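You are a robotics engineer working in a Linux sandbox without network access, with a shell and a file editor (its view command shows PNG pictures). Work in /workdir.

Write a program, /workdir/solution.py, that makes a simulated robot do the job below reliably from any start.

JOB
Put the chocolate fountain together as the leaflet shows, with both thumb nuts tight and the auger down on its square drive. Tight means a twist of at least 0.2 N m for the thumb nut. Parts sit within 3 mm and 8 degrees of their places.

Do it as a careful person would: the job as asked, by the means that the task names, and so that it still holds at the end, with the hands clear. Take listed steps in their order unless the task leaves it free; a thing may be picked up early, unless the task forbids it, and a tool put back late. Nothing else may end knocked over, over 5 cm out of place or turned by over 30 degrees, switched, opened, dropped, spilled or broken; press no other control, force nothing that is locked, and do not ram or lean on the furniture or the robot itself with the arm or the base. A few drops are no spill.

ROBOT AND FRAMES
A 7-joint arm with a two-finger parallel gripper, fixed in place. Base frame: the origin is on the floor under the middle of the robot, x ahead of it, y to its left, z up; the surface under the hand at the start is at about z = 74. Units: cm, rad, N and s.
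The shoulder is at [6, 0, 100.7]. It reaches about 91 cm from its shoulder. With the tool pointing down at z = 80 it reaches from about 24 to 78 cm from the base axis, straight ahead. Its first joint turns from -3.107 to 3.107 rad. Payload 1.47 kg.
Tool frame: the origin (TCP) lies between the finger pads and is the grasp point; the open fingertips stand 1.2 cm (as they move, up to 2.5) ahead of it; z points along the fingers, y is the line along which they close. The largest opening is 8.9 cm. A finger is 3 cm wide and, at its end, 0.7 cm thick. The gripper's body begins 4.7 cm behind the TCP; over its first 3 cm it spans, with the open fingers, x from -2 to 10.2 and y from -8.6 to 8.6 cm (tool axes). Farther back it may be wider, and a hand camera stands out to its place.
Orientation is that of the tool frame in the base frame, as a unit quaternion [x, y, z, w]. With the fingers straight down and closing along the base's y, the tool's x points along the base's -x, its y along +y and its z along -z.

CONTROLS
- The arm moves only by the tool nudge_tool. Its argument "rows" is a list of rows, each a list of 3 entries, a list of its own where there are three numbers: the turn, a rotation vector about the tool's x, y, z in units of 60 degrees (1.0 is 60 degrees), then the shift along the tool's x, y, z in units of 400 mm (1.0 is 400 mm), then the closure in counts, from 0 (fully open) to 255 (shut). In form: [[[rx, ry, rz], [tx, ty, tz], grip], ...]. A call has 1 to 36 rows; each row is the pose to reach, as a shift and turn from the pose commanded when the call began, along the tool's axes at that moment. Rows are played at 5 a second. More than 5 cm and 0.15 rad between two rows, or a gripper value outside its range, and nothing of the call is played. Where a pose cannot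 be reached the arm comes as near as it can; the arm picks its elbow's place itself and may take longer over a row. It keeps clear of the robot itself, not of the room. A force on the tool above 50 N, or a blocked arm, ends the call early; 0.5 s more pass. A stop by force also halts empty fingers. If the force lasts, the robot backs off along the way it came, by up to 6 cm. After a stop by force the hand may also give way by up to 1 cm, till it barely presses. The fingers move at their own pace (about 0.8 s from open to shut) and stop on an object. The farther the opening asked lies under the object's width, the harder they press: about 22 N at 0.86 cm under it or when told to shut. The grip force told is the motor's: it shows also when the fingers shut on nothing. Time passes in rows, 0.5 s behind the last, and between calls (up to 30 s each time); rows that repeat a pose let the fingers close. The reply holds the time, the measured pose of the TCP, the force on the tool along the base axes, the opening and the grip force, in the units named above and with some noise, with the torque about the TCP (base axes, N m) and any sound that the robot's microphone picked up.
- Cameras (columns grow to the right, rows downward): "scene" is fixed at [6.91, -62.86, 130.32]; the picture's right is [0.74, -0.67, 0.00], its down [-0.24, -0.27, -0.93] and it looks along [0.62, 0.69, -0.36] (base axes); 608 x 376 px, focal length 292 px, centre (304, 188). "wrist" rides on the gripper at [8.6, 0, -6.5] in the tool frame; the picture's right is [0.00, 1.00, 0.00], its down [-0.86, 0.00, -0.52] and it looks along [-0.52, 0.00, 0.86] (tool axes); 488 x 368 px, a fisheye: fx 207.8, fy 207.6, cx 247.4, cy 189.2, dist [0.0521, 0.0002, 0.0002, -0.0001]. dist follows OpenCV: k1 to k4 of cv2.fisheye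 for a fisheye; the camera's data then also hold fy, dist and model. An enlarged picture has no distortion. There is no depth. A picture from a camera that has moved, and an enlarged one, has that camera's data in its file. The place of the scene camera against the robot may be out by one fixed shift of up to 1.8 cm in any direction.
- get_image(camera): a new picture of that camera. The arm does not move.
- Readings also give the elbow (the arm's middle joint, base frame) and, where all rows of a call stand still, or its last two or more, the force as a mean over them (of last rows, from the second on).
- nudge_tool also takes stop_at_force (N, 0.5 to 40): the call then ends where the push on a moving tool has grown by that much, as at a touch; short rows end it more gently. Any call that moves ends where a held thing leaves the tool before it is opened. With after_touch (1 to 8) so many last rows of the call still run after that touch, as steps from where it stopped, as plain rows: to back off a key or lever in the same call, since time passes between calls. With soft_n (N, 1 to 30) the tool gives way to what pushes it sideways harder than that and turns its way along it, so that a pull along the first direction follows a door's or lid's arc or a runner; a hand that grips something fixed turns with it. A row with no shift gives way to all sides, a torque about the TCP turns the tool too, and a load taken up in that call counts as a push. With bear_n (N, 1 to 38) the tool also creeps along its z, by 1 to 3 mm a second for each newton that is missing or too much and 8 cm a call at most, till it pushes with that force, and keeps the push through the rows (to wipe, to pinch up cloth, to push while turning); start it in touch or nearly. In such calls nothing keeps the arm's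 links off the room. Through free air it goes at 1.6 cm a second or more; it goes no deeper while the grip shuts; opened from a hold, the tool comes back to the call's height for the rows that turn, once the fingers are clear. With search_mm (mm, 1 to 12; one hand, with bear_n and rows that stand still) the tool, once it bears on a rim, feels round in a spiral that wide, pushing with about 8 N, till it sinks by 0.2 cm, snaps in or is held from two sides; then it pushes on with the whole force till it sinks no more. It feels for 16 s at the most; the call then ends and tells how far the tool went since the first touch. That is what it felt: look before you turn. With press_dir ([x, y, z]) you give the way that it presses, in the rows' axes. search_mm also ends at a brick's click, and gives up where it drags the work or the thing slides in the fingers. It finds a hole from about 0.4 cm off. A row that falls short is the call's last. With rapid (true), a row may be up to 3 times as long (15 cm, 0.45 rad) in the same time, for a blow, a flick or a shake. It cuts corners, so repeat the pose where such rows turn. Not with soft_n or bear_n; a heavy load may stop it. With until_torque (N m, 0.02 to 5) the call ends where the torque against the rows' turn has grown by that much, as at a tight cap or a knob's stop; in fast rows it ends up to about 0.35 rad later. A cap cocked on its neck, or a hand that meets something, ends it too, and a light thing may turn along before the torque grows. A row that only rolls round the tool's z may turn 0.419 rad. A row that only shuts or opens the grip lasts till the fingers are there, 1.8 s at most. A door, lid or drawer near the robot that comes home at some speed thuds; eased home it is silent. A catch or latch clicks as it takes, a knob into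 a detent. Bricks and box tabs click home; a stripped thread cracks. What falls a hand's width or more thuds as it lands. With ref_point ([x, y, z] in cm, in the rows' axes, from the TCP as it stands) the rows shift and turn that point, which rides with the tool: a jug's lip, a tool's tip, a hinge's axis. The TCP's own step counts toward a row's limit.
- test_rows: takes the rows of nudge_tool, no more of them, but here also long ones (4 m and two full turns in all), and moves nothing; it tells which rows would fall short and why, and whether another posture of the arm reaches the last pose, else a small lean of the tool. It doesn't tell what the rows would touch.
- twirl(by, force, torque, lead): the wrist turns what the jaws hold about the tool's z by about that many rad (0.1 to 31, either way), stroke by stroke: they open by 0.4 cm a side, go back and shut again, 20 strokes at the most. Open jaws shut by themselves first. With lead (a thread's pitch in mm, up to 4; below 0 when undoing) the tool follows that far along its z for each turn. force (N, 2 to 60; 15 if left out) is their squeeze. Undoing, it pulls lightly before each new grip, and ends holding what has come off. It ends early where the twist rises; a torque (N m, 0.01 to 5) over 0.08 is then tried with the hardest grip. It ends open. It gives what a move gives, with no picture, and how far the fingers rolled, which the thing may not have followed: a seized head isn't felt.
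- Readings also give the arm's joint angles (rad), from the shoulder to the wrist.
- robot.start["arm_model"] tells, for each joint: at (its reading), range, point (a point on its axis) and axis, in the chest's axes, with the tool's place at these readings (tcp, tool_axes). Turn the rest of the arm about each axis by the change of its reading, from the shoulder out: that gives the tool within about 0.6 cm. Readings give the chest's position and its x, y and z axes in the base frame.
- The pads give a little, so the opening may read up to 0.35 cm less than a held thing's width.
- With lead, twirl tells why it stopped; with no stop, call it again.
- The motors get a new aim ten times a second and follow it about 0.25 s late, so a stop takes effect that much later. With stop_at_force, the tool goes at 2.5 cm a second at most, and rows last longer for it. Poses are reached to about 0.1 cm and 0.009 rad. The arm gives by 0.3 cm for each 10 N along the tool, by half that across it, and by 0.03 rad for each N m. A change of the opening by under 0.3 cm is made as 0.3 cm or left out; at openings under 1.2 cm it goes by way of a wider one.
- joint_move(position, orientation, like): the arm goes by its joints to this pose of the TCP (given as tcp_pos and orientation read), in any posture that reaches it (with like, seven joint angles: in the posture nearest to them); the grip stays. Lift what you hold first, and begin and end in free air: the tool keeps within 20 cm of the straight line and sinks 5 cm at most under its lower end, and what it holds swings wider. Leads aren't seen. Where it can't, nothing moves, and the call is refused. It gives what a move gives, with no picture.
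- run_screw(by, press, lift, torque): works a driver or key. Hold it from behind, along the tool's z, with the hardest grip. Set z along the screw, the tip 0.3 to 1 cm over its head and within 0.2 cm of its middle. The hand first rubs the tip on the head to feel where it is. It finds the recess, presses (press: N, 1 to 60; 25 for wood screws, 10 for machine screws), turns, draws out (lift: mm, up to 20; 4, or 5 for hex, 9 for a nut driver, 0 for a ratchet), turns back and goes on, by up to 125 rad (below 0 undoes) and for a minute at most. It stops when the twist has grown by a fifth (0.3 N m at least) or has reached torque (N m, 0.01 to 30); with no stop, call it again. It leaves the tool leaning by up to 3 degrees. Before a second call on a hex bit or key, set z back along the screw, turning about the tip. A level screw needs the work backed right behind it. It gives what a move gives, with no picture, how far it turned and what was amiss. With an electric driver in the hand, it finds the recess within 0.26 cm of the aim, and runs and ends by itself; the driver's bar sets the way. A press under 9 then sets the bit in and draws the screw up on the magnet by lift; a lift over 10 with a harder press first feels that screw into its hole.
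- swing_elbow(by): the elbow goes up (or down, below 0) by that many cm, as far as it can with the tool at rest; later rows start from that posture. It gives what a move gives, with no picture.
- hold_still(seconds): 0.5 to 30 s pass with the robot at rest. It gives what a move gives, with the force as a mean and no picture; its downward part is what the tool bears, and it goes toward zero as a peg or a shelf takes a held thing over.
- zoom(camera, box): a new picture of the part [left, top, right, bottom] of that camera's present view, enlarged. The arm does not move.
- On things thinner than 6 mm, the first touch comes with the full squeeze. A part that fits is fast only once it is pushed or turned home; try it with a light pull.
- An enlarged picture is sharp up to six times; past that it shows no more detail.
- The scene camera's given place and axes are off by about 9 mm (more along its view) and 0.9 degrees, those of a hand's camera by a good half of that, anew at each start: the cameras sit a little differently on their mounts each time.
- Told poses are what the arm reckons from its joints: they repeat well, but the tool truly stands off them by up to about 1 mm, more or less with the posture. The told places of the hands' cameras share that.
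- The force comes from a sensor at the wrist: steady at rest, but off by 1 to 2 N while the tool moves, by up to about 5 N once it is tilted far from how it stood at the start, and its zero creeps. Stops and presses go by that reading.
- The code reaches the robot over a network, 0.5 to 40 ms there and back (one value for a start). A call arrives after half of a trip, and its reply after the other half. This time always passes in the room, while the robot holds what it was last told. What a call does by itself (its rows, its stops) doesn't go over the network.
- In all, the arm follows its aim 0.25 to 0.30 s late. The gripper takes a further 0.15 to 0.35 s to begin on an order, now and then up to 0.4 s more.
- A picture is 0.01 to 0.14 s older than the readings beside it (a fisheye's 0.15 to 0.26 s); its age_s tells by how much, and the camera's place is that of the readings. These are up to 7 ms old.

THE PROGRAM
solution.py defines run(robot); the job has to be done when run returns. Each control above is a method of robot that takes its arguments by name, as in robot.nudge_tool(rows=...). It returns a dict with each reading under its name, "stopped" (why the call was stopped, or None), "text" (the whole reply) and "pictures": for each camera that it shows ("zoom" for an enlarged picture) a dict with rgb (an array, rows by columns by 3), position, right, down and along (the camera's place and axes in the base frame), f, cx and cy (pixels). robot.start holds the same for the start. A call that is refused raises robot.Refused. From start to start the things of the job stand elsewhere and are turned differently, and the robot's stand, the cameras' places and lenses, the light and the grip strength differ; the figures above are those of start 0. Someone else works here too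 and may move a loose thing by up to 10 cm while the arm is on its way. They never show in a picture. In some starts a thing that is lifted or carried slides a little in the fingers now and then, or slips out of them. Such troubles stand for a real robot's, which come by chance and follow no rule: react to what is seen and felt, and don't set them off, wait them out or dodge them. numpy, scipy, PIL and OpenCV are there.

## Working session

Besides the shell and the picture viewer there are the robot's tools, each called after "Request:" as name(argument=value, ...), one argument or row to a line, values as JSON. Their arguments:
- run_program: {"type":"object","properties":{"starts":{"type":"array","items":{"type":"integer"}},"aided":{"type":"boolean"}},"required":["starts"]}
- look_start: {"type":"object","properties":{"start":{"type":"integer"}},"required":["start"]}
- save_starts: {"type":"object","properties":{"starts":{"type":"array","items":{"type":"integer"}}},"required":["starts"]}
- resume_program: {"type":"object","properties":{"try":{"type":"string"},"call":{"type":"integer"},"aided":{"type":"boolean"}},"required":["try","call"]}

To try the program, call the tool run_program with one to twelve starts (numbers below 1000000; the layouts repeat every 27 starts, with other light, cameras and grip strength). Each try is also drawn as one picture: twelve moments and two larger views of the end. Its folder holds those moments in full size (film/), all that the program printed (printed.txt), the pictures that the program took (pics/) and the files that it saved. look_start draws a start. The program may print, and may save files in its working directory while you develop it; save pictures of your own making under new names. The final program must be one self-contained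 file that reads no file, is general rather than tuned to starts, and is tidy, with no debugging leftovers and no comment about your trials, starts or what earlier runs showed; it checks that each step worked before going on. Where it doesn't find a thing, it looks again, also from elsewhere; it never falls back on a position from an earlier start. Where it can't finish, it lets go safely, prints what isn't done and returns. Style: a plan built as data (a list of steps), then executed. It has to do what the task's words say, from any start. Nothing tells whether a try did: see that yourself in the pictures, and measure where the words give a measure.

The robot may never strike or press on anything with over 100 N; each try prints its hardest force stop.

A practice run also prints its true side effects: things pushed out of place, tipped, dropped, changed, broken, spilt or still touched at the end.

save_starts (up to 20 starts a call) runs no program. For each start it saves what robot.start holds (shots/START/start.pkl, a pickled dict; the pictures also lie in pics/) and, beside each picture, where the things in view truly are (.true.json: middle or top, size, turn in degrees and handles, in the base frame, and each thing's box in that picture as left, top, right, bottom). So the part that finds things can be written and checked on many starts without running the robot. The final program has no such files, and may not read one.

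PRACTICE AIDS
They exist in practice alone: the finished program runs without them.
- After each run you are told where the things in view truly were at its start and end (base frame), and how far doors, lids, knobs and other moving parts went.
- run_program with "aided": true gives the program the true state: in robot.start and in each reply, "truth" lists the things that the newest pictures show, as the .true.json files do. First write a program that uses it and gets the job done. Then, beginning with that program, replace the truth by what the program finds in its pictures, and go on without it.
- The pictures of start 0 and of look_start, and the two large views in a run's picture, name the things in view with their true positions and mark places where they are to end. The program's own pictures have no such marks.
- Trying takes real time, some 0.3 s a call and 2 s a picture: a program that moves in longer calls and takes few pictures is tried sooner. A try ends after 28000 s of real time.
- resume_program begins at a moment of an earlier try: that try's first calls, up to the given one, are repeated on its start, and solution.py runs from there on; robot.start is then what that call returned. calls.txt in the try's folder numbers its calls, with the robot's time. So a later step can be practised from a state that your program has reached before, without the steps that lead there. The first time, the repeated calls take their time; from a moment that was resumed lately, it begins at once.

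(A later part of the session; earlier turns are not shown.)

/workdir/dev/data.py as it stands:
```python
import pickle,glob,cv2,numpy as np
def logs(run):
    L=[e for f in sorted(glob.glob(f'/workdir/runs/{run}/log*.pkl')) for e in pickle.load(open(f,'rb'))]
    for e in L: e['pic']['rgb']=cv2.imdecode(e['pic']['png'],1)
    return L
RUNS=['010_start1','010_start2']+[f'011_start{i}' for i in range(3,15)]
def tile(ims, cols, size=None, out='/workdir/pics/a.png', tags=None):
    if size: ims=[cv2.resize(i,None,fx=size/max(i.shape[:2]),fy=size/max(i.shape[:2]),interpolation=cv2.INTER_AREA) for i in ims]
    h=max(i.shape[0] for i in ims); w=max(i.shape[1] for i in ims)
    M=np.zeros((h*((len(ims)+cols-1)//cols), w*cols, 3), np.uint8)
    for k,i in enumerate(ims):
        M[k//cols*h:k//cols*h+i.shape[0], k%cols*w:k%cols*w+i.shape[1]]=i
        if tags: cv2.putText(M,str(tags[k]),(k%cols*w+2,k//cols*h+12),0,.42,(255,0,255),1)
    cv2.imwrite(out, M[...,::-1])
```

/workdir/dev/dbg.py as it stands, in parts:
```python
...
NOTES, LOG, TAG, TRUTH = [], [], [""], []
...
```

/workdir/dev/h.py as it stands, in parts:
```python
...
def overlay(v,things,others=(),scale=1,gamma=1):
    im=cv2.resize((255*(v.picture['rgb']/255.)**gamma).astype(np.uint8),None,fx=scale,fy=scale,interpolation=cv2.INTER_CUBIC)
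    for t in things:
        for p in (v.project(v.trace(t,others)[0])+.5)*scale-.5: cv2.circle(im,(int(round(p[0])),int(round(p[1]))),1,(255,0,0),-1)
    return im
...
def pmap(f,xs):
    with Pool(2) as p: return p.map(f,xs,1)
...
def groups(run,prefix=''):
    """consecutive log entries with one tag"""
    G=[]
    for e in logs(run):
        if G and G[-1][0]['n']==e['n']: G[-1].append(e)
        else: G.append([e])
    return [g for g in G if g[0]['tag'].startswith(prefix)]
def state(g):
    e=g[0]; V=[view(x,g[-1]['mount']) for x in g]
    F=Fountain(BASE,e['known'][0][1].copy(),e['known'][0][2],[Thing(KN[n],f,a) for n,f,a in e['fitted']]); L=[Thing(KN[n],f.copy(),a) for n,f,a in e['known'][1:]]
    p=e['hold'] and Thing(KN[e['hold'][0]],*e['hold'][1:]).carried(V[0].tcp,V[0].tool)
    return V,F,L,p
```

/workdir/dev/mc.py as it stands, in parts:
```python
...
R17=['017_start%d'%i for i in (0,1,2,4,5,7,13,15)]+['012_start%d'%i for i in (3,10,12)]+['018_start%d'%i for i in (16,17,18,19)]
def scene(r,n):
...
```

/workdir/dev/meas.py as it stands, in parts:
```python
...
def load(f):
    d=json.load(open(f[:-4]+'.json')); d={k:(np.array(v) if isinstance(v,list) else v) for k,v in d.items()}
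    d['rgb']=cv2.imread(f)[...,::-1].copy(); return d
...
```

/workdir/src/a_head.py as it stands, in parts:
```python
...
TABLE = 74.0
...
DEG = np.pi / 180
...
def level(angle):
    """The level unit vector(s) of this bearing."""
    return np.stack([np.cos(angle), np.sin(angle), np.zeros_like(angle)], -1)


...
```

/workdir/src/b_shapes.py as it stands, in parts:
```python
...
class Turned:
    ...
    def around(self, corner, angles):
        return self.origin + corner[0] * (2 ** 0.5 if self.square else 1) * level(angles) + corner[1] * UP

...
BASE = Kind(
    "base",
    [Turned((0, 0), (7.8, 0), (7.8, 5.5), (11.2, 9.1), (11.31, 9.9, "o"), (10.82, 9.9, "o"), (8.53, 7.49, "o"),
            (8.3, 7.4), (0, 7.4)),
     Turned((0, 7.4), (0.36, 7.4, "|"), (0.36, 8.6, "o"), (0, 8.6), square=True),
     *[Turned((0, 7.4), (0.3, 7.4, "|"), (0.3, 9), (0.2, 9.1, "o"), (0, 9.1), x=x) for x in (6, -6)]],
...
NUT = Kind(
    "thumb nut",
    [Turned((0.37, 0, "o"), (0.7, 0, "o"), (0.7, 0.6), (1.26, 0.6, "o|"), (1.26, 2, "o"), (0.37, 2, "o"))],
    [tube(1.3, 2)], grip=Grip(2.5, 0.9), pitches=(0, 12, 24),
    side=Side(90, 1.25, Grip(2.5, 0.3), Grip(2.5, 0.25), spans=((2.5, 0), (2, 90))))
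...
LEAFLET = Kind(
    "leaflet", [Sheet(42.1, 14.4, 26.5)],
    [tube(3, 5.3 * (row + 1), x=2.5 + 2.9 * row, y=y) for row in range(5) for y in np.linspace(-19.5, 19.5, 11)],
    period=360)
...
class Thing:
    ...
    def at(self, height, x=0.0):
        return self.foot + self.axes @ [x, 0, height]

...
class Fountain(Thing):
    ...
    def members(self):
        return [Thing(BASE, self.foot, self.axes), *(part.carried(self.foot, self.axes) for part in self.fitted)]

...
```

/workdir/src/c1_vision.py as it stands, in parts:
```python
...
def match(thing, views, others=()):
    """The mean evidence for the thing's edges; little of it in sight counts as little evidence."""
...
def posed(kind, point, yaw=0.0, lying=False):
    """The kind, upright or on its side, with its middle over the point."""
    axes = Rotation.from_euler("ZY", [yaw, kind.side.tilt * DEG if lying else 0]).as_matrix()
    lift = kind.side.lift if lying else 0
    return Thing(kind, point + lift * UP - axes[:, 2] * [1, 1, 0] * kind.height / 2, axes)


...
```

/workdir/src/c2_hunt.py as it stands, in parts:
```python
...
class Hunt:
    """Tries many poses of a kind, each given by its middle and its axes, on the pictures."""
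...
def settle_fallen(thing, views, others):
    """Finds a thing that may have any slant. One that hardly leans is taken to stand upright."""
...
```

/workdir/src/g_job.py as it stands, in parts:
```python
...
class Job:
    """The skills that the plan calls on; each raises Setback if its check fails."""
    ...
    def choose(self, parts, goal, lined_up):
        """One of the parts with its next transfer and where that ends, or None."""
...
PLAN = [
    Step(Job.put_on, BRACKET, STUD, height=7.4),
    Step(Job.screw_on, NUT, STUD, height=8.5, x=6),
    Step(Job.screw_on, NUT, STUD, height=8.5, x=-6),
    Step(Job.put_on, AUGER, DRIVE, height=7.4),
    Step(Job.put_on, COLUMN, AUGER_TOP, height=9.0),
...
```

Request:
run_program(
  starts=[108,110,111,113,116,118,119,120],
)

```text
start 108: the program ran to its end; ended at 1474 s after 470 calls; force stops 0; side effects: none; picture: runs/027_start108/film.png
truly, at the start (base frame, cm): fountain base middle [52.8, 9.6, 78.9], turned -85.0 degrees; column bracket middle [61.2, -14.8, 75.8], turned -114.0 degrees; white auger middle [71.5, -9.5, 84.5], turned -95.0 degrees; steel column middle [73.6, 7.9, 82.5], turned -155.0 degrees; large tier middle [65.0, 35.0, 75.4], turned -79.0 degrees; black spacer middle [49.5, -7.9, 74.9], turned -74.0 degrees; medium tier middle [48.6, 30.3, 75.4], turned -86.0 degrees; black spacer middle [42.8, -10.6, 74.9], turned -78.0 degrees; small tier middle [46.3, -20.8, 75.4], turned -69.0 degrees; steel crown middle [51.4, 42.6, 75.5], turned -74.0 degrees; thumb nut middle [36.7, 34.1, 75.0], turned -175.0 degrees; thumb nut middle [37.6, 14.2, 75.0], turned 159.0 degrees
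truly, at the end (base frame, cm): fountain base middle [52.8, 9.6, 78.9], turned -86.0 degrees; column bracket middle [52.8, 9.6, 83.2], turned -86.0 degrees; white auger middle [52.7, 9.6, 91.3], turned -85.0 degrees; steel column middle [52.7, 9.6, 91.5], turned -156.0 degrees; large tier middle [52.7, 9.6, 88.0], turned -103.0 degrees; medium tier middle [52.8, 9.6, 92.6], turned -109.0 degrees; small tier middle [52.8, 9.6, 97.2], turned -34.0 degrees; steel crown middle [52.7, 9.5, 100.3], turned -104.0 degrees; thumb nut middle [52.3, 15.6, 82.9], turned 137.0 degrees; thumb nut middle [53.2, 3.6, 82.9], turned 70.0 degrees
The fountain is assembled.

start 110: the program ran to its end; ended at 1649 s after 541 calls; force stops 0; side effects: none; picture: runs/027_start110/film.png
truly, at the start (base frame, cm): fountain base middle [67.1, 1.7, 78.9], turned 88.0 degrees; column bracket middle [70.2, -23.8, 75.8], turned -85.0 degrees; white auger middle [79.3, -17.8, 84.5], turned -100.0 degrees; steel column middle [85.2, -8.3, 82.5], turned -46.0 degrees; large tier middle [71.2, 24.0, 75.4], turned -87.0 degrees; black spacer middle [59.4, -16.1, 74.9], turned -110.0 degrees; medium tier middle [55.1, 23.0, 75.4], turned -91.0 degrees; black spacer middle [50.5, -6.4, 74.9], turned -12.0 degrees; small tier middle [56.1, -26.4, 75.4], turned -77.0 degrees; steel crown middle [65.2, 35.7, 75.5], turned -86.0 degrees; thumb nut middle [46.7, 36.2, 75.0], turned -110.0 degrees; thumb nut middle [51.4, 1.7, 75.0], turned 67.0 degrees; silver trophy middle [59.6, -37.4, 78.4], turned -89.0 degrees
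truly, at the end (base frame, cm): fountain base middle [67.0, 1.7, 78.9], turned 88.0 degrees; column bracket middle [67.1, 1.7, 83.2], turned -92.0 degrees; white auger middle [67.0, 1.7, 91.3], turned -92.0 degrees; steel column middle [67.1, 1.7, 91.5], turned -26.0 degrees; large tier middle [67.0, 1.8, 88.0], turned -108.0 degrees; medium tier middle [67.1, 1.8, 92.6], turned -118.0 degrees; small tier middle [67.1, 1.7, 97.2], turned -53.0 degrees; steel crown middle [67.1, 1.7, 100.3], turned -116.0 degrees; thumb nut middle [67.2, 7.7, 82.9], turned -42.0 degrees; fountain leaflet middle [92.7, 18.5, 87.3], turned -87.0 degrees
bracket: the fingers did not close on it
The fountain is assembled.

start 111: the program ran to its end; ended at 1722 s after 560 calls; force stops 0; side effects: none; picture: runs/027_start111/film.png
truly, at the start (base frame, cm): fountain base middle [64.2, -0.1, 78.9], turned -87.0 degrees; column bracket middle [70.8, -37.7, 75.8], turned 75.0 degrees; white auger middle [82.9, -15.0, 84.5], turned -89.0 degrees; steel column middle [63.9, -16.4, 82.5], turned 175.0 degrees; large tier middle [71.0, 21.3, 75.4], turned -91.0 degrees; black spacer middle [61.4, -31.4, 74.9], turned 11.0 degrees; medium tier middle [49.4, 23.5, 75.4], turned -177.0 degrees; black spacer middle [54.0, -16.2, 74.9], turned -88.0 degrees; small tier middle [51.0, -25.7, 75.4], turned -92.0 degrees; steel crown middle [60.5, 31.3, 75.5], turned -84.0 degrees; thumb nut middle [51.3, 36.7, 75.0], turned -4.0 degrees; thumb nut middle [76.5, 31.7, 75.0], turned 124.0 degrees
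truly, at the end (base frame, cm): fountain base middle [64.2, -0.1, 78.9], turned -87.0 degrees; column bracket middle [64.3, -0.1, 83.2], turned 93.0 degrees; white auger middle [64.2, -0.1, 91.3], turned -85.0 degrees; steel column middle [64.3, -0.1, 91.5], turned -175.0 degrees; large tier middle [64.3, -0.1, 88.0], turned -101.0 degrees; black spacer middle [64.4, -0.1, 94.9], turned 40.0 degrees; medium tier middle [64.3, 0.0, 92.6], turned 161.0 degrees; small tier middle [64.3, 0.0, 97.2], turned -62.0 degrees; steel crown middle [64.3, -0.1, 100.3], turned -115.0 degrees; thumb nut middle [63.9, 5.9, 82.9], turned -53.0 degrees; fountain leaflet middle [94.3, 12.6, 87.3], turned -86.0 degrees
medium tier: the fingers did not close on it
The fountain is assembled.

start 113: the program ran to its end; ended at 1502 s after 476 calls; force stops 0; side effects: none; picture: runs/027_start113/film.png
truly, at the start (base frame, cm): fountain base middle [52.6, 5.7, 78.9], turned 88.0 degrees; column bracket middle [62.4, -31.3, 75.8], turned 1.0 degrees; white auger middle [64.0, -15.4, 84.5], turned -89.0 degrees; steel column middle [73.9, -16.5, 82.5], turned -53.0 degrees; large tier middle [69.6, 32.3, 75.4], turned -119.0 degrees; black spacer middle [50.2, -13.1, 74.9], turned -72.0 degrees; medium tier middle [44.2, 25.6, 75.4], turned -94.0 degrees; black spacer middle [38.8, -11.8, 74.9], turned 69.0 degrees; small tier middle [42.0, -22.7, 75.4], turned 78.0 degrees; steel crown middle [45.6, 37.7, 75.5], turned -122.0 degrees; thumb nut middle [37.6, 44.4, 75.0], turned -48.0 degrees; thumb nut middle [36.2, 7.9, 75.0], turned -46.0 degrees
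truly, at the end (base frame, cm): fountain base middle [52.6, 5.6, 78.9], turned 87.0 degrees; white auger middle [52.5, 5.6, 91.3], turned -91.0 degrees; steel column middle [52.6, 5.6, 91.5], turned -33.0 degrees; large tier middle [52.6, 5.6, 88.0], turned -136.0 degrees; medium tier middle [52.6, 5.6, 92.6], turned -121.0 degrees; small tier middle [52.6, 5.7, 97.2], turned 116.0 degrees; steel crown middle [52.6, 5.6, 100.3], turned -152.0 degrees; thumb nut middle [52.3, -0.4, 82.9], turned -118.0 degrees; thumb nut middle [52.9, 11.6, 82.9], turned -122.0 degrees
The fountain is assembled.

start 116: the program ran to its end; ended at 1565 s after 501 calls; force stops 0; side effects: none; picture: runs/027_start116/film.png
truly, at the start (base frame, cm): fountain base middle [49.8, 18.4, 78.9], turned -84.0 degrees; column bracket middle [51.8, -5.2, 75.8], turned -84.0 degrees; white auger middle [64.9, -2.9, 84.5], turned -80.0 degrees; steel column middle [71.1, 4.9, 82.5], turned 5.0 degrees; large tier middle [56.0, 40.2, 75.4], turned -83.0 degrees; black spacer middle [40.2, -1.9, 74.9], turned -104.0 degrees; medium tier middle [40.2, 38.4, 75.4], turned 178.0 degrees; black spacer middle [68.1, 14.0, 74.9], turned 83.0 degrees; small tier middle [40.2, -13.0, 75.4], turned 50.0 degrees; steel crown middle [40.8, 50.2, 75.5], turned -103.0 degrees; thumb nut middle [29.4, 43.7, 75.0], turned -101.0 degrees; thumb nut middle [64.3, 21.1, 75.0], turned -36.0 degrees
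truly, at the end (base frame, cm): fountain base middle [49.8, 18.4, 78.9], turned -84.0 degrees; white auger middle [49.8, 18.4, 91.3], turned -84.0 degrees; steel column middle [49.8, 18.3, 91.5], turned 25.0 degrees; large tier middle [49.8, 18.3, 88.0], turned -102.0 degrees; medium tier middle [49.9, 18.4, 92.6], turned 156.0 degrees; small tier middle [49.9, 18.4, 97.2], turned 90.0 degrees; steel crown middle [49.9, 18.3, 100.3], turned -134.0 degrees; thumb nut middle [49.2, 24.3, 82.9], turned -167.0 degrees
The fountain is assembled.

start 118: the program ran to its end; ended at 1485 s after 470 calls; force stops 0; side effects: none; picture: runs/027_start118/film.png
truly, at the start (base frame, cm): fountain base middle [45.2, -1.9, 78.9], turned -96.0 degrees; column bracket middle [60.6, -29.5, 75.8], turned 168.0 degrees; white auger middle [57.7, -19.1, 84.5], turned -91.0 degrees; steel column middle [61.3, -10.7, 82.5], turned -162.0 degrees; large tier middle [55.3, 19.9, 75.4], turned -98.0 degrees; black spacer middle [46.7, -19.0, 74.9], turned -160.0 degrees; medium tier middle [38.7, 21.5, 75.4], turned -90.0 degrees; black spacer middle [64.3, -38.0, 74.9], turned 141.0 degrees; small tier middle [43.8, -30.9, 75.4], turned -84.0 degrees; steel crown middle [49.4, 33.1, 75.5], turned 179.0 degrees; thumb nut middle [58.2, 33.1, 75.0], turned -31.0 degrees; thumb nut middle [41.1, 32.8, 75.0], turned -91.0 degrees
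truly, at the end (base frame, cm): fountain base middle [45.2, -1.9, 78.9], turned -97.0 degrees; column bracket middle [45.2, -1.9, 83.2], turned -96.0 degrees; white auger middle [45.1, -1.9, 91.3], turned -97.0 degrees; steel column middle [45.2, -2.0, 91.5], turned -151.0 degrees; large tier middle [45.2, -2.0, 88.0], turned -88.0 degrees; medium tier middle [45.3, -1.9, 92.6], turned -118.0 degrees; black spacer middle [45.2, -1.9, 94.9], turned 172.0 degrees; small tier middle [45.3, -1.9, 97.2], turned -34.0 degrees; steel crown middle [45.2, -2.0, 100.3], turned 139.0 degrees; thumb nut middle [44.5, -7.9, 82.9], turned -104.0 degrees; thumb nut middle [45.9, 4.0, 82.9], turned -123.0 degrees; auger holder middle [57.7, -19.1, 75.5], turned -91.0 degrees; fountain leaflet middle [78.9, 5.1, 87.3], turned -95.0 degrees
The fountain is assembled.

start 119: the program ran to its end; ended at 1660 s after 543 calls; force stops 0; side effects: none; picture: runs/027_start119/film.png
truly, at the start (base frame, cm): fountain base middle [53.4, 13.2, 78.9], turned -89.0 degrees; column bracket middle [61.6, -16.7, 75.8], turned -78.0 degrees; white auger middle [74.4, -3.5, 84.5], turned -95.0 degrees; steel column middle [73.5, -21.9, 82.5], turned 3.0 degrees; large tier middle [62.2, 35.8, 75.4], turned -93.0 degrees; black spacer middle [70.2, 7.5, 74.9], turned -86.0 degrees; medium tier middle [44.8, 38.1, 75.4], turned 16.0 degrees; black spacer middle [51.0, -8.6, 74.9], turned -83.0 degrees; small tier middle [43.9, -18.4, 75.4], turned 18.0 degrees; steel crown middle [57.7, 48.1, 75.5], turned -179.0 degrees; thumb nut middle [42.5, 50.9, 75.0], turned -116.0 degrees; thumb nut middle [47.0, 28.2, 75.0], turned -1.0 degrees; silver trophy middle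 [55.0, -25.6, 78.4], turned -86.0 degrees
truly, at the end (base frame, cm): fountain base middle [53.3, 13.2, 78.9], turned -89.0 degrees; white auger middle [53.3, 13.1, 91.3], turned -89.0 degrees; steel column middle [53.3, 13.2, 91.5], turned 33.0 degrees; large tier middle [53.3, 13.2, 88.0], turned -113.0 degrees; medium tier middle [53.3, 13.1, 92.6], turned -14.0 degrees; small tier middle [53.4, 13.2, 97.2], turned 58.0 degrees; steel crown middle [53.4, 13.1, 100.3], turned 152.0 degrees; thumb nut middle [53.2, 19.2, 82.9], turned -163.0 degrees
spacer: the fingers did not close on it
The fountain is assembled.

start 120: the program ran to its end; ended at 1152 s after 549 calls; force stops 0; side effects: none; picture: runs/027_start120/film.png
truly, at the start (base frame, cm): fountain base middle [37.6, 22.6, 78.9], turned -84.0 degrees; column bracket middle [51.2, -10.3, 75.8], turned 53.0 degrees; white auger middle [55.3, 5.2, 84.5], turned -110.0 degrees; steel column middle [65.2, 4.1, 82.5], turned 46.0 degrees; large tier middle [52.0, 47.8, 75.4], turned -95.0 degrees; black spacer middle [53.9, 24.2, 74.9], turned -66.0 degrees; medium tier middle [23.7, 44.5, 75.4], turned -28.0 degrees; black spacer middle [43.7, 5.7, 74.9], turned 66.0 degrees; small tier middle [23.6, -3.4, 75.4], turned 159.0 degrees; steel crown middle [36.9, 56.5, 75.5], turned -160.0 degrees; thumb nut middle [37.9, 49.7, 75.0], turned 129.0 degrees; thumb nut middle [28.2, 56.9, 75.0], turned -73.0 degrees
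truly, at the end (base frame, cm): fountain base middle [37.6, 22.6, 78.9], turned -84.0 degrees; column bracket middle [37.6, 22.6, 83.2], turned 96.0 degrees; white auger middle [55.3, 5.2, 84.5], turned -110.0 degrees; steel column middle [65.2, 4.1, 82.5], turned 46.0 degrees; large tier middle [52.0, 47.8, 75.4], turned -95.0 degrees; black spacer middle [53.9, 24.2, 74.9], turned -66.0 degrees; medium tier middle [23.7, 44.5, 75.4], turned -28.0 degrees; black spacer middle [43.7, 5.7, 74.9], turned 66.0 degrees; small tier middle [23.6, -3.4, 75.4], turned 159.0 degrees; steel crown middle [36.9, 56.5, 75.5], turned -160.0 degrees; thumb nut middle [38.2, 14.2, 83.0], turned -116.0 degrees; thumb nut middle [38.1, 16.7, 83.5], turned -100.0 degrees; auger holder middle [55.3, 5.2, 75.5], turned -110.0 degrees
thumb nut: it slipped out of the fingers
thumb nut: the fingers did not close on it
thumb nut: the hand met something on its way down
thumb nut: the hand met something on its way down
thumb nut: the hand met something on its way down
thumb nut: the hand met something on its way down
thumb nut: the hand met something on its way down
thumb nut: the hand met something on its way down
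Not fitted: thumb nut, thumb nut, auger, column, large tier, spacer, medium tier, spacer, small tier, crown
```

```bash
cd /workdir; grep -v "^stock" runs/027_start120/notes.txt | cut -c1-210; for s in 108 110 111 113 116 118 119; do echo == $s; grep -E "SETBACK|STOP|BLOCKED|BEAR|TOUCH|RESID|found|cpu|Traceb|POSTURE|REFUSED" runs/027_start$s/notes.txt | cut -c1-170; done
```

```text
SURVEY [ 0.07  0.03 -0.45 -0.01  0.86  0.86] 14 base 
PLAN bracket fit 5.20 1.60 [ 46. -13.  78.  66.   0.] [39. 36. 85. 64.  0.] 0.00 [(2, 4), (0, 17), (34, 17)]
hover bracket 0.70 
width -0.06
measure bracket 0.60 0.73 0.75 moved [0.   0.02 0.22] tilt 0.35 err  guide 
measure bracket 0.65 0.75 0.73 moved [ 0.04  0.01 -0.02] tilt 0.27 err  guide 
left bracket 0.02
done bracket 0.66 
FITTED bracket [-0.02  0.03  0.01]
PLAN thumb nut fit 10.70 1.60 [ 59.  57.  77. 223.   0.] [ 36.  27.  86. 243.   0.] 0.00 [(11, 4), (0, 15), (22, 15)]
hover thumb nut 0.73 
width -0.06
STOP stopped in row 12: the held thing left the tool; the commanded pose is now the measured one [-0.01 -0.03 -0.03] [-0.4, 0.0, -0.3] [38.13 16.7  92.52]
SETBACK thumb nut it slipped out of the fingers 193.10
width -2.50
examined [38.34 14.38 83.15] [(133, 0.46), (133, 0.46), (133, 0.45), (42, 0.27), (109, 0.25)]
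examined [23.17 45.3  75.08] [(67, 0.29), (103, 0.21), (16, 0.18), (0, 0.09)]
found thumb nut 0.46 133 
SURVEY [ 0.07  0.03 -0.45 -0.01  0.86  0.86] 12 base 
PLAN thumb nut fit 9.80 1.60 [61. 69. 77. 91.  0.] [36. 27. 86. 73.  0.] 0.00 [(20, 4), (0, 15), (22, 15)]
hover thumb nut 0.69 
width -2.50
SETBACK thumb nut the fingers did not close on it 342.50
examined [19.6  52.89 75.25] [(0, 0.77), (0, 0.77), (0, 0.76), (0, 0.76), (0, 0.76)]
found thumb nut 0.77 0 
examined [38.31 14.39 83.13] [(132, 0.45), (133, 0.44), (68, 0.33), (107, 0.23), (70, 0.22)]
examined [23.21 45.29 75.13] [(27, 0.25), (28, 0.23), (78, 0.22), (34, 0.19), (73, 0.19)]
examined [ 37.18 -46.16  75.21] [(41, 0.14), (59, 0.14), (46, 0.13), (0, 0.12), (76, 0.12)]
found thumb nut 0.45 132 
SURVEY [ 0.07  0.03 -0.45 -0.01  0.86  0.86] 12 base 
PLAN thumb nut fit 9.80 1.60 [ 55.  76.  78. 220.   0.] [ 36.  27.  86. 243.   0.] 0.00 [(21, 7), (0, 15), (21, 15)]
REFUSED 261 joint_move it found no way there; nothing moved
REFUSED joint_move [ 54.61   1.32 111.     3.84   0.  ]
hover thumb nut 0.73 
width 0.02
measure thumb nut 0.65 0.73 0.70 moved [ 0.01 -0.1  -0.1 ] tilt 0.24 err  guide 
measure thumb nut 0.53 0.77 0.69 moved [-0.05  0.01  0.02] tilt 0.38 err  guide 
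left thumb nut 0.41
measure thumb nut 0.62 0.72 0.68 moved [0.04 0.07 0.04] tilt 0.25 err  guide 
BLOCKED [ 0.04 -0.04  0.41]
BEAR {}  [-0.   -0.07 -0.44] [-6.2, -2.3, 9.3]
RESID [ 0.01  0.07 -0.34] measure thumb nut
done thumb nut 0.58 
loose thumb nut 0.60 
SETBACK thumb nut the hand met something on its way down 600.10
examined [38.17 16.61 83.7 ] [(0, 0.73)]
found thumb nut 0.73 0 
SURVEY [ 0.07  0.03 -0.45 -0.01  0.86  0.86] 13 base 
loose thumb nut 0.58 
SETBACK thumb nut the hand met something on its way down 728.00
SURVEY [ 0.07  0.03 -0.45 -0.01  0.86  0.86] 13 base 
loose thumb nut 0.60 
SETBACK thumb nut the hand met something on its way down 832.60
SURVEY [ 0.07  0.03 -0.45 -0.01  0.86  0.86] 13 base 
loose thumb nut 0.62 
SETBACK thumb nut the hand met something on its way down 937.40
SURVEY [ 0.07  0.03 -0.45 -0.01  0.86  0.86] 13 base 
loose thumb nut 0.65 
SETBACK thumb nut the hand met something on its way down 1042.50
SURVEY [ 0.07  0.03 -0.45 -0.01  0.86  0.86] 13 base 
loose thumb nut 0.63 
SETBACK thumb nut the hand met something on its way down 1149.30
cpu 373.27 293 MB
== 108
cpu 302.58 221 MB
== 110
SETBACK bracket the fingers did not close on it 116.50
found bracket 0.85 0 
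cpu 363.13 236 MB
== 111
POSTURE 1 nudge_tool 1.4  [38.84, -10.12, 110.99] q[-1.754, -0.93, 0.817, 1.998, 0.649, 1.824, 2.143] F[-0.2, -0.2, -0.5] w8.89 []
POSTURE 2 nudge_tool 3.1  [38.84, -10.11, 110.98] q[-1.754, -0.93, 0.819, 1.998, 0.649, 1.824, 2.143] F[-0.2, -0.3, -0.4] w8.89 []
BLOCKED [0.24 0.19 0.57]
BEAR {}  [ 0.07  0.01 -0.01] [-0.8, 0.3, 6.8]
BLOCKED [0.33 0.18 0.56]
BEAR {'search_mm': 4}  it sank and bears again, or is held from t [-0.19 -0.3  -0.57] [0.8, -0.1, 0.5]
SETBACK medium tier the fingers did not close on it 1268.60
found medium tier 0.80 0 
cpu 438.22 270 MB
== 113
cpu 304.83 221 MB
== 116
BLOCKED [0.08 0.04 0.43]
BEAR {}  [-0.01  0.02 -0.47] [-2.0, -1.6, 6.4]
RESID [ 0.02  0.02 -0.32] measure thumb nut
cpu 314.28 225 MB
== 118
cpu 307.60 228 MB
== 119
SETBACK spacer the fingers did not close on it 1146.80
found spacer 0.82 0 
cpu 400.16 265 MB
```

```bash
cd /workdir/dev; cat > t1.py <<'E'
from h import *
import h
G=groups('027_start120','examine')
g=G[0]; V,F,L,_=state(g); Z=[v for v in V if not v.fisheye]
t=posed(NUT,np.array([38.34,14.38,82.15]))
things=[F,*L]; scr=[x for x in F.members()+L if x.kind in (BASE,LEAFLET)]
tr=Hunt(NUT,Z,scr).around(t)
R=sorted([(settle_fallen(x,Z,things),i,x) for i,x in enumerate(tr)],reverse=True)
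for s,_,x in R[:4]: print(s,x.middle,x.tilt/DEG,x.bearing/DEG,[round(float(match(x,[v],things)),2) for v in Z])
b=R[0][2]; pickle.dump((b.foot,b.axes),open('/tmp/nut.pkl','wb'))
tile([overlay(v,[],gamma=.6) for v in Z]+[overlay(v,[b],things,gamma=.6) for v in Z],4,400)
E
python t1.py
```

```text
0.46181683911863525 [38.332 14.38  83.15 ] 132.54468351761804 -77.08103057066617 [0.41, 0.33, 0.52, 0.32]
0.44760615531872255 [38.335 14.383 83.156] 132.62071190024844 -76.85080301493879 [0.42, 0.31, 0.49, 0.32]
0.4417987413074354 [38.335 14.382 83.153] 132.68380652877187 -76.48379828247762 [0.41, 0.29, 0.51, 0.3]
0.28730890889601535 [38.274 14.173 82.637] 34.65555469306429 94.9652683618854 [0.33, 0.2, 0.2, 0.23]
```

View /workdir/pics/a.png

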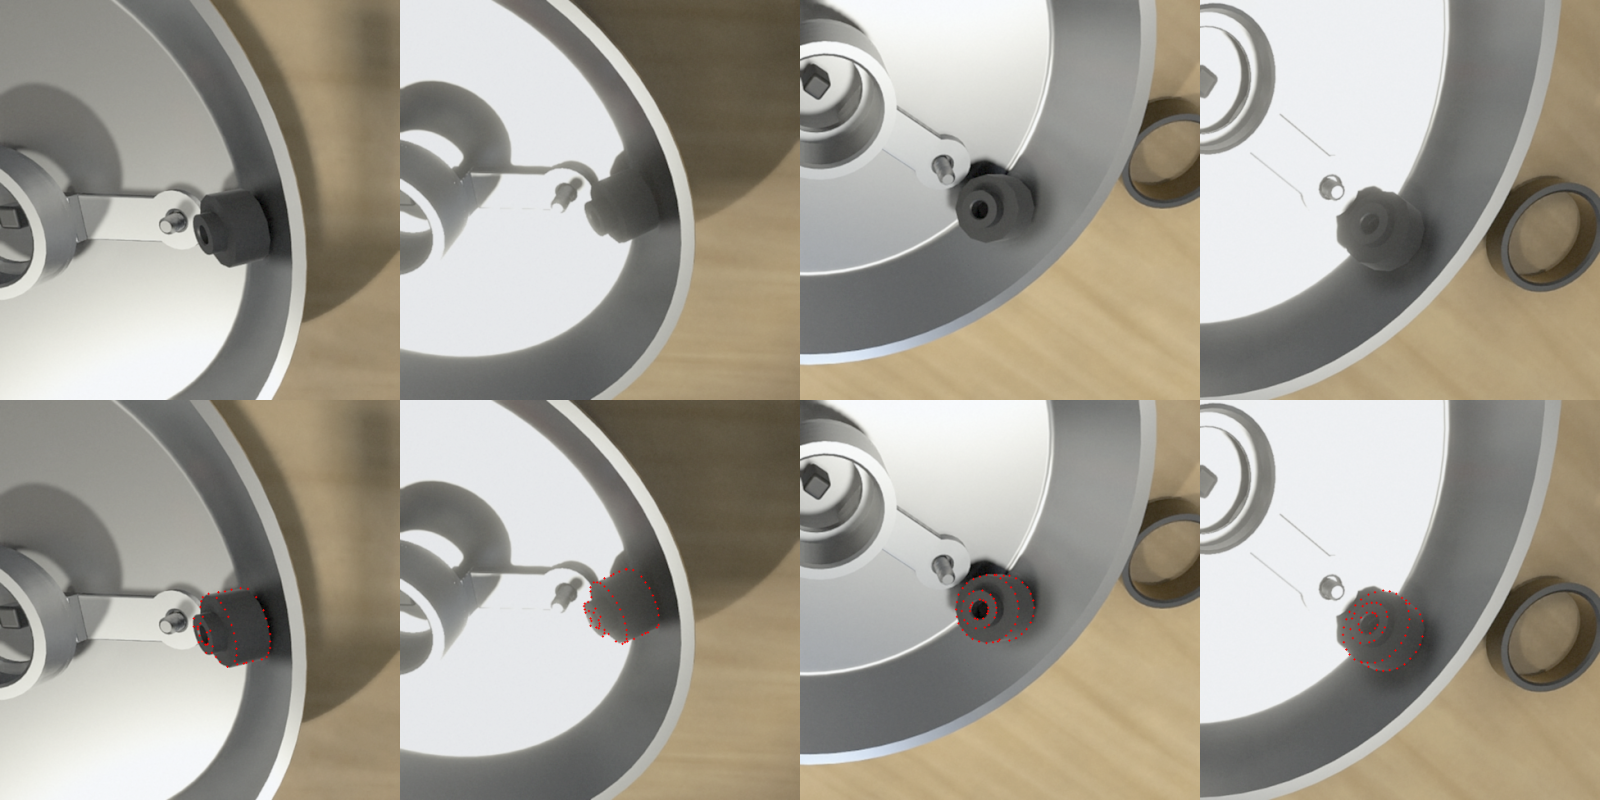

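```bash
cd /workdir/dev; cat > t1.py <<'E'
from mc import *
def case(a):
    i,ang,tilt=a
    S,p=scene('027_start120' if i<0 else R17[i],1); F=S.fountain; s=PLAN[1]
    if i<0 and ang==0: p=Thing(NUT,*pickle.load(open('/tmp/nut.pkl','rb')))
    else:
        b=F.yaw+ang*DEG
        if tilt==133: ax=Rotation.from_euler('ZY',[b,133*DEG]).as_matrix(); m=F.at(9.05)+8.35*level(b)
        elif tilt==47: ax=Rotation.from_euler('ZY',[b+np.pi,47*DEG]).as_matrix(); m=F.at(8.8)+8.2*level(b)
        elif tilt==90: ax=Rotation.from_euler('ZY',[b+np.pi/2,90*DEG]).as_matrix(); m=F.at(8.66)+7.8*level(b)
        elif tilt==180: ax=Rotation.from_euler('ZY',[b,np.pi]).as_matrix(); m=F.at(8.4)+7.1*level(b)
        p=Thing(NUT,m-ax[:,2],ax)
    S.loose.append(p); J=Job.__new__(Job); J.scene=S; t0=time.time()
    goal=Thing(NUT,F.at(s.height,s.x),F.axes); h.NOTES.clear()
    m=J.choose([p],goal,TABLE+s.guide.tip+s.guide.gap)
    return a,bool(m),round(time.time()-t0),[x for n in h.NOTES[-2:][:1] for x in n[2:7]]
if __name__=='__main__':
    rs=np.random.RandomState(0)
    for o in pmap(case,[(-1,0,133)]+[(i,rs.choice([0,20,60,90,150,180,270]) if t in(133,47) else rs.choice([30,60,90,150,270]),t) for t in (133,47,90,180) for i in range(0,15,3)]): print(*o)
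E
time python t1.py
```

```text
(-1, 0, 133) False 21 []
(0, np.int64(150), 133) True 2 ['lay', np.float64(31.1), 1.6, array([44.,  4., 85., 61., -2.]), array([ 56., -17.,  76., 157., -45.])]
(3, np.int64(180), 133) True 4 ['lay', np.float64(31.3), 1.6, array([ 49.,   5.,  85., 245.,  -2.]), array([ 62., -30.,  76., 250., -45.])]
(6, np.int64(0), 133) True 2 ['lay', np.float64(30.6), 1.6, array([39., -8., 85., 88., -2.]), array([ 51., -30.,  76., 160., -45.])]
(9, np.int64(90), 133) False 21 []
(12, np.int64(90), 133) True 4 ['lay', np.float64(31.3), 1.6, array([ 46.,   2.,  85., 178.,  -2.]), array([ 47., -32.,  76., 122., -45.])]
(0, np.int64(90), 47) True 1 ['stand', np.float64(33.7), 1.6, array([ 41.,  13.,  85., 172.,  17.]), array([ 53., -16.,  77., 166., -30.])]
(3, np.int64(20), 47) True 1 ['stand', np.float64(49.3), 1.6, array([ 48., -12.,  85., 102., -17.]), array([ 60., -24.,  77.,  94.,  30.])]
(6, np.int64(90), 47) True 1 ['stand', np.float64(34.4), 1.6, array([ 47.,   1.,  85., 169., -17.]), array([ 54., -31.,  77., 131.,  30.])]
(9, np.int64(180), 47) True 1 ['stand', np.float64(36.3), 1.6, array([ 39., -13.,  85.,  97., -17.]), array([ 60., -31.,  77., 101.,  30.])]
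(12, np.int64(60), 47) True 1 ['stand', np.float64(34.3), 1.6, array([ 44.,  -3.,  85., 152., -17.]), array([ 47., -32.,  77., 142.,  30.])]
(0, np.int64(270), 90) False 24 []
(3, np.int64(30), 90) False 25 []
(6, np.int64(30), 90) False 24 []
(9, np.int64(270), 90) False 23 []
(12, np.int64(90), 90) False 24 []
(0, np.int64(60), 180) True 1 ['lay', np.float64(48.3), 1.6, array([ 43.,  16.,  85., 138.,  45.]), array([ 56., -17.,  76., 157., -45.])]
(3, np.int64(30), 180) False 27 []
(6, np.int64(60), 180) True 1 ['lay', np.float64(51.2), 1.6, array([ 45.,  -2.,  85., 322.,  45.]), array([ 51., -30.,  76., 160., -45.])]
(9, np.int64(60), 180) False 31 ['lay', np.float64(50.6), 1.6, array([ 34.,   3.,  85., 141.,  45.]), array([ 60., -32.,  76., 262., -45.])]
(12, np.int64(30), 180) False 27 []
real	2m13.412s
user	4m21.252s
sys	0m0.769s
```

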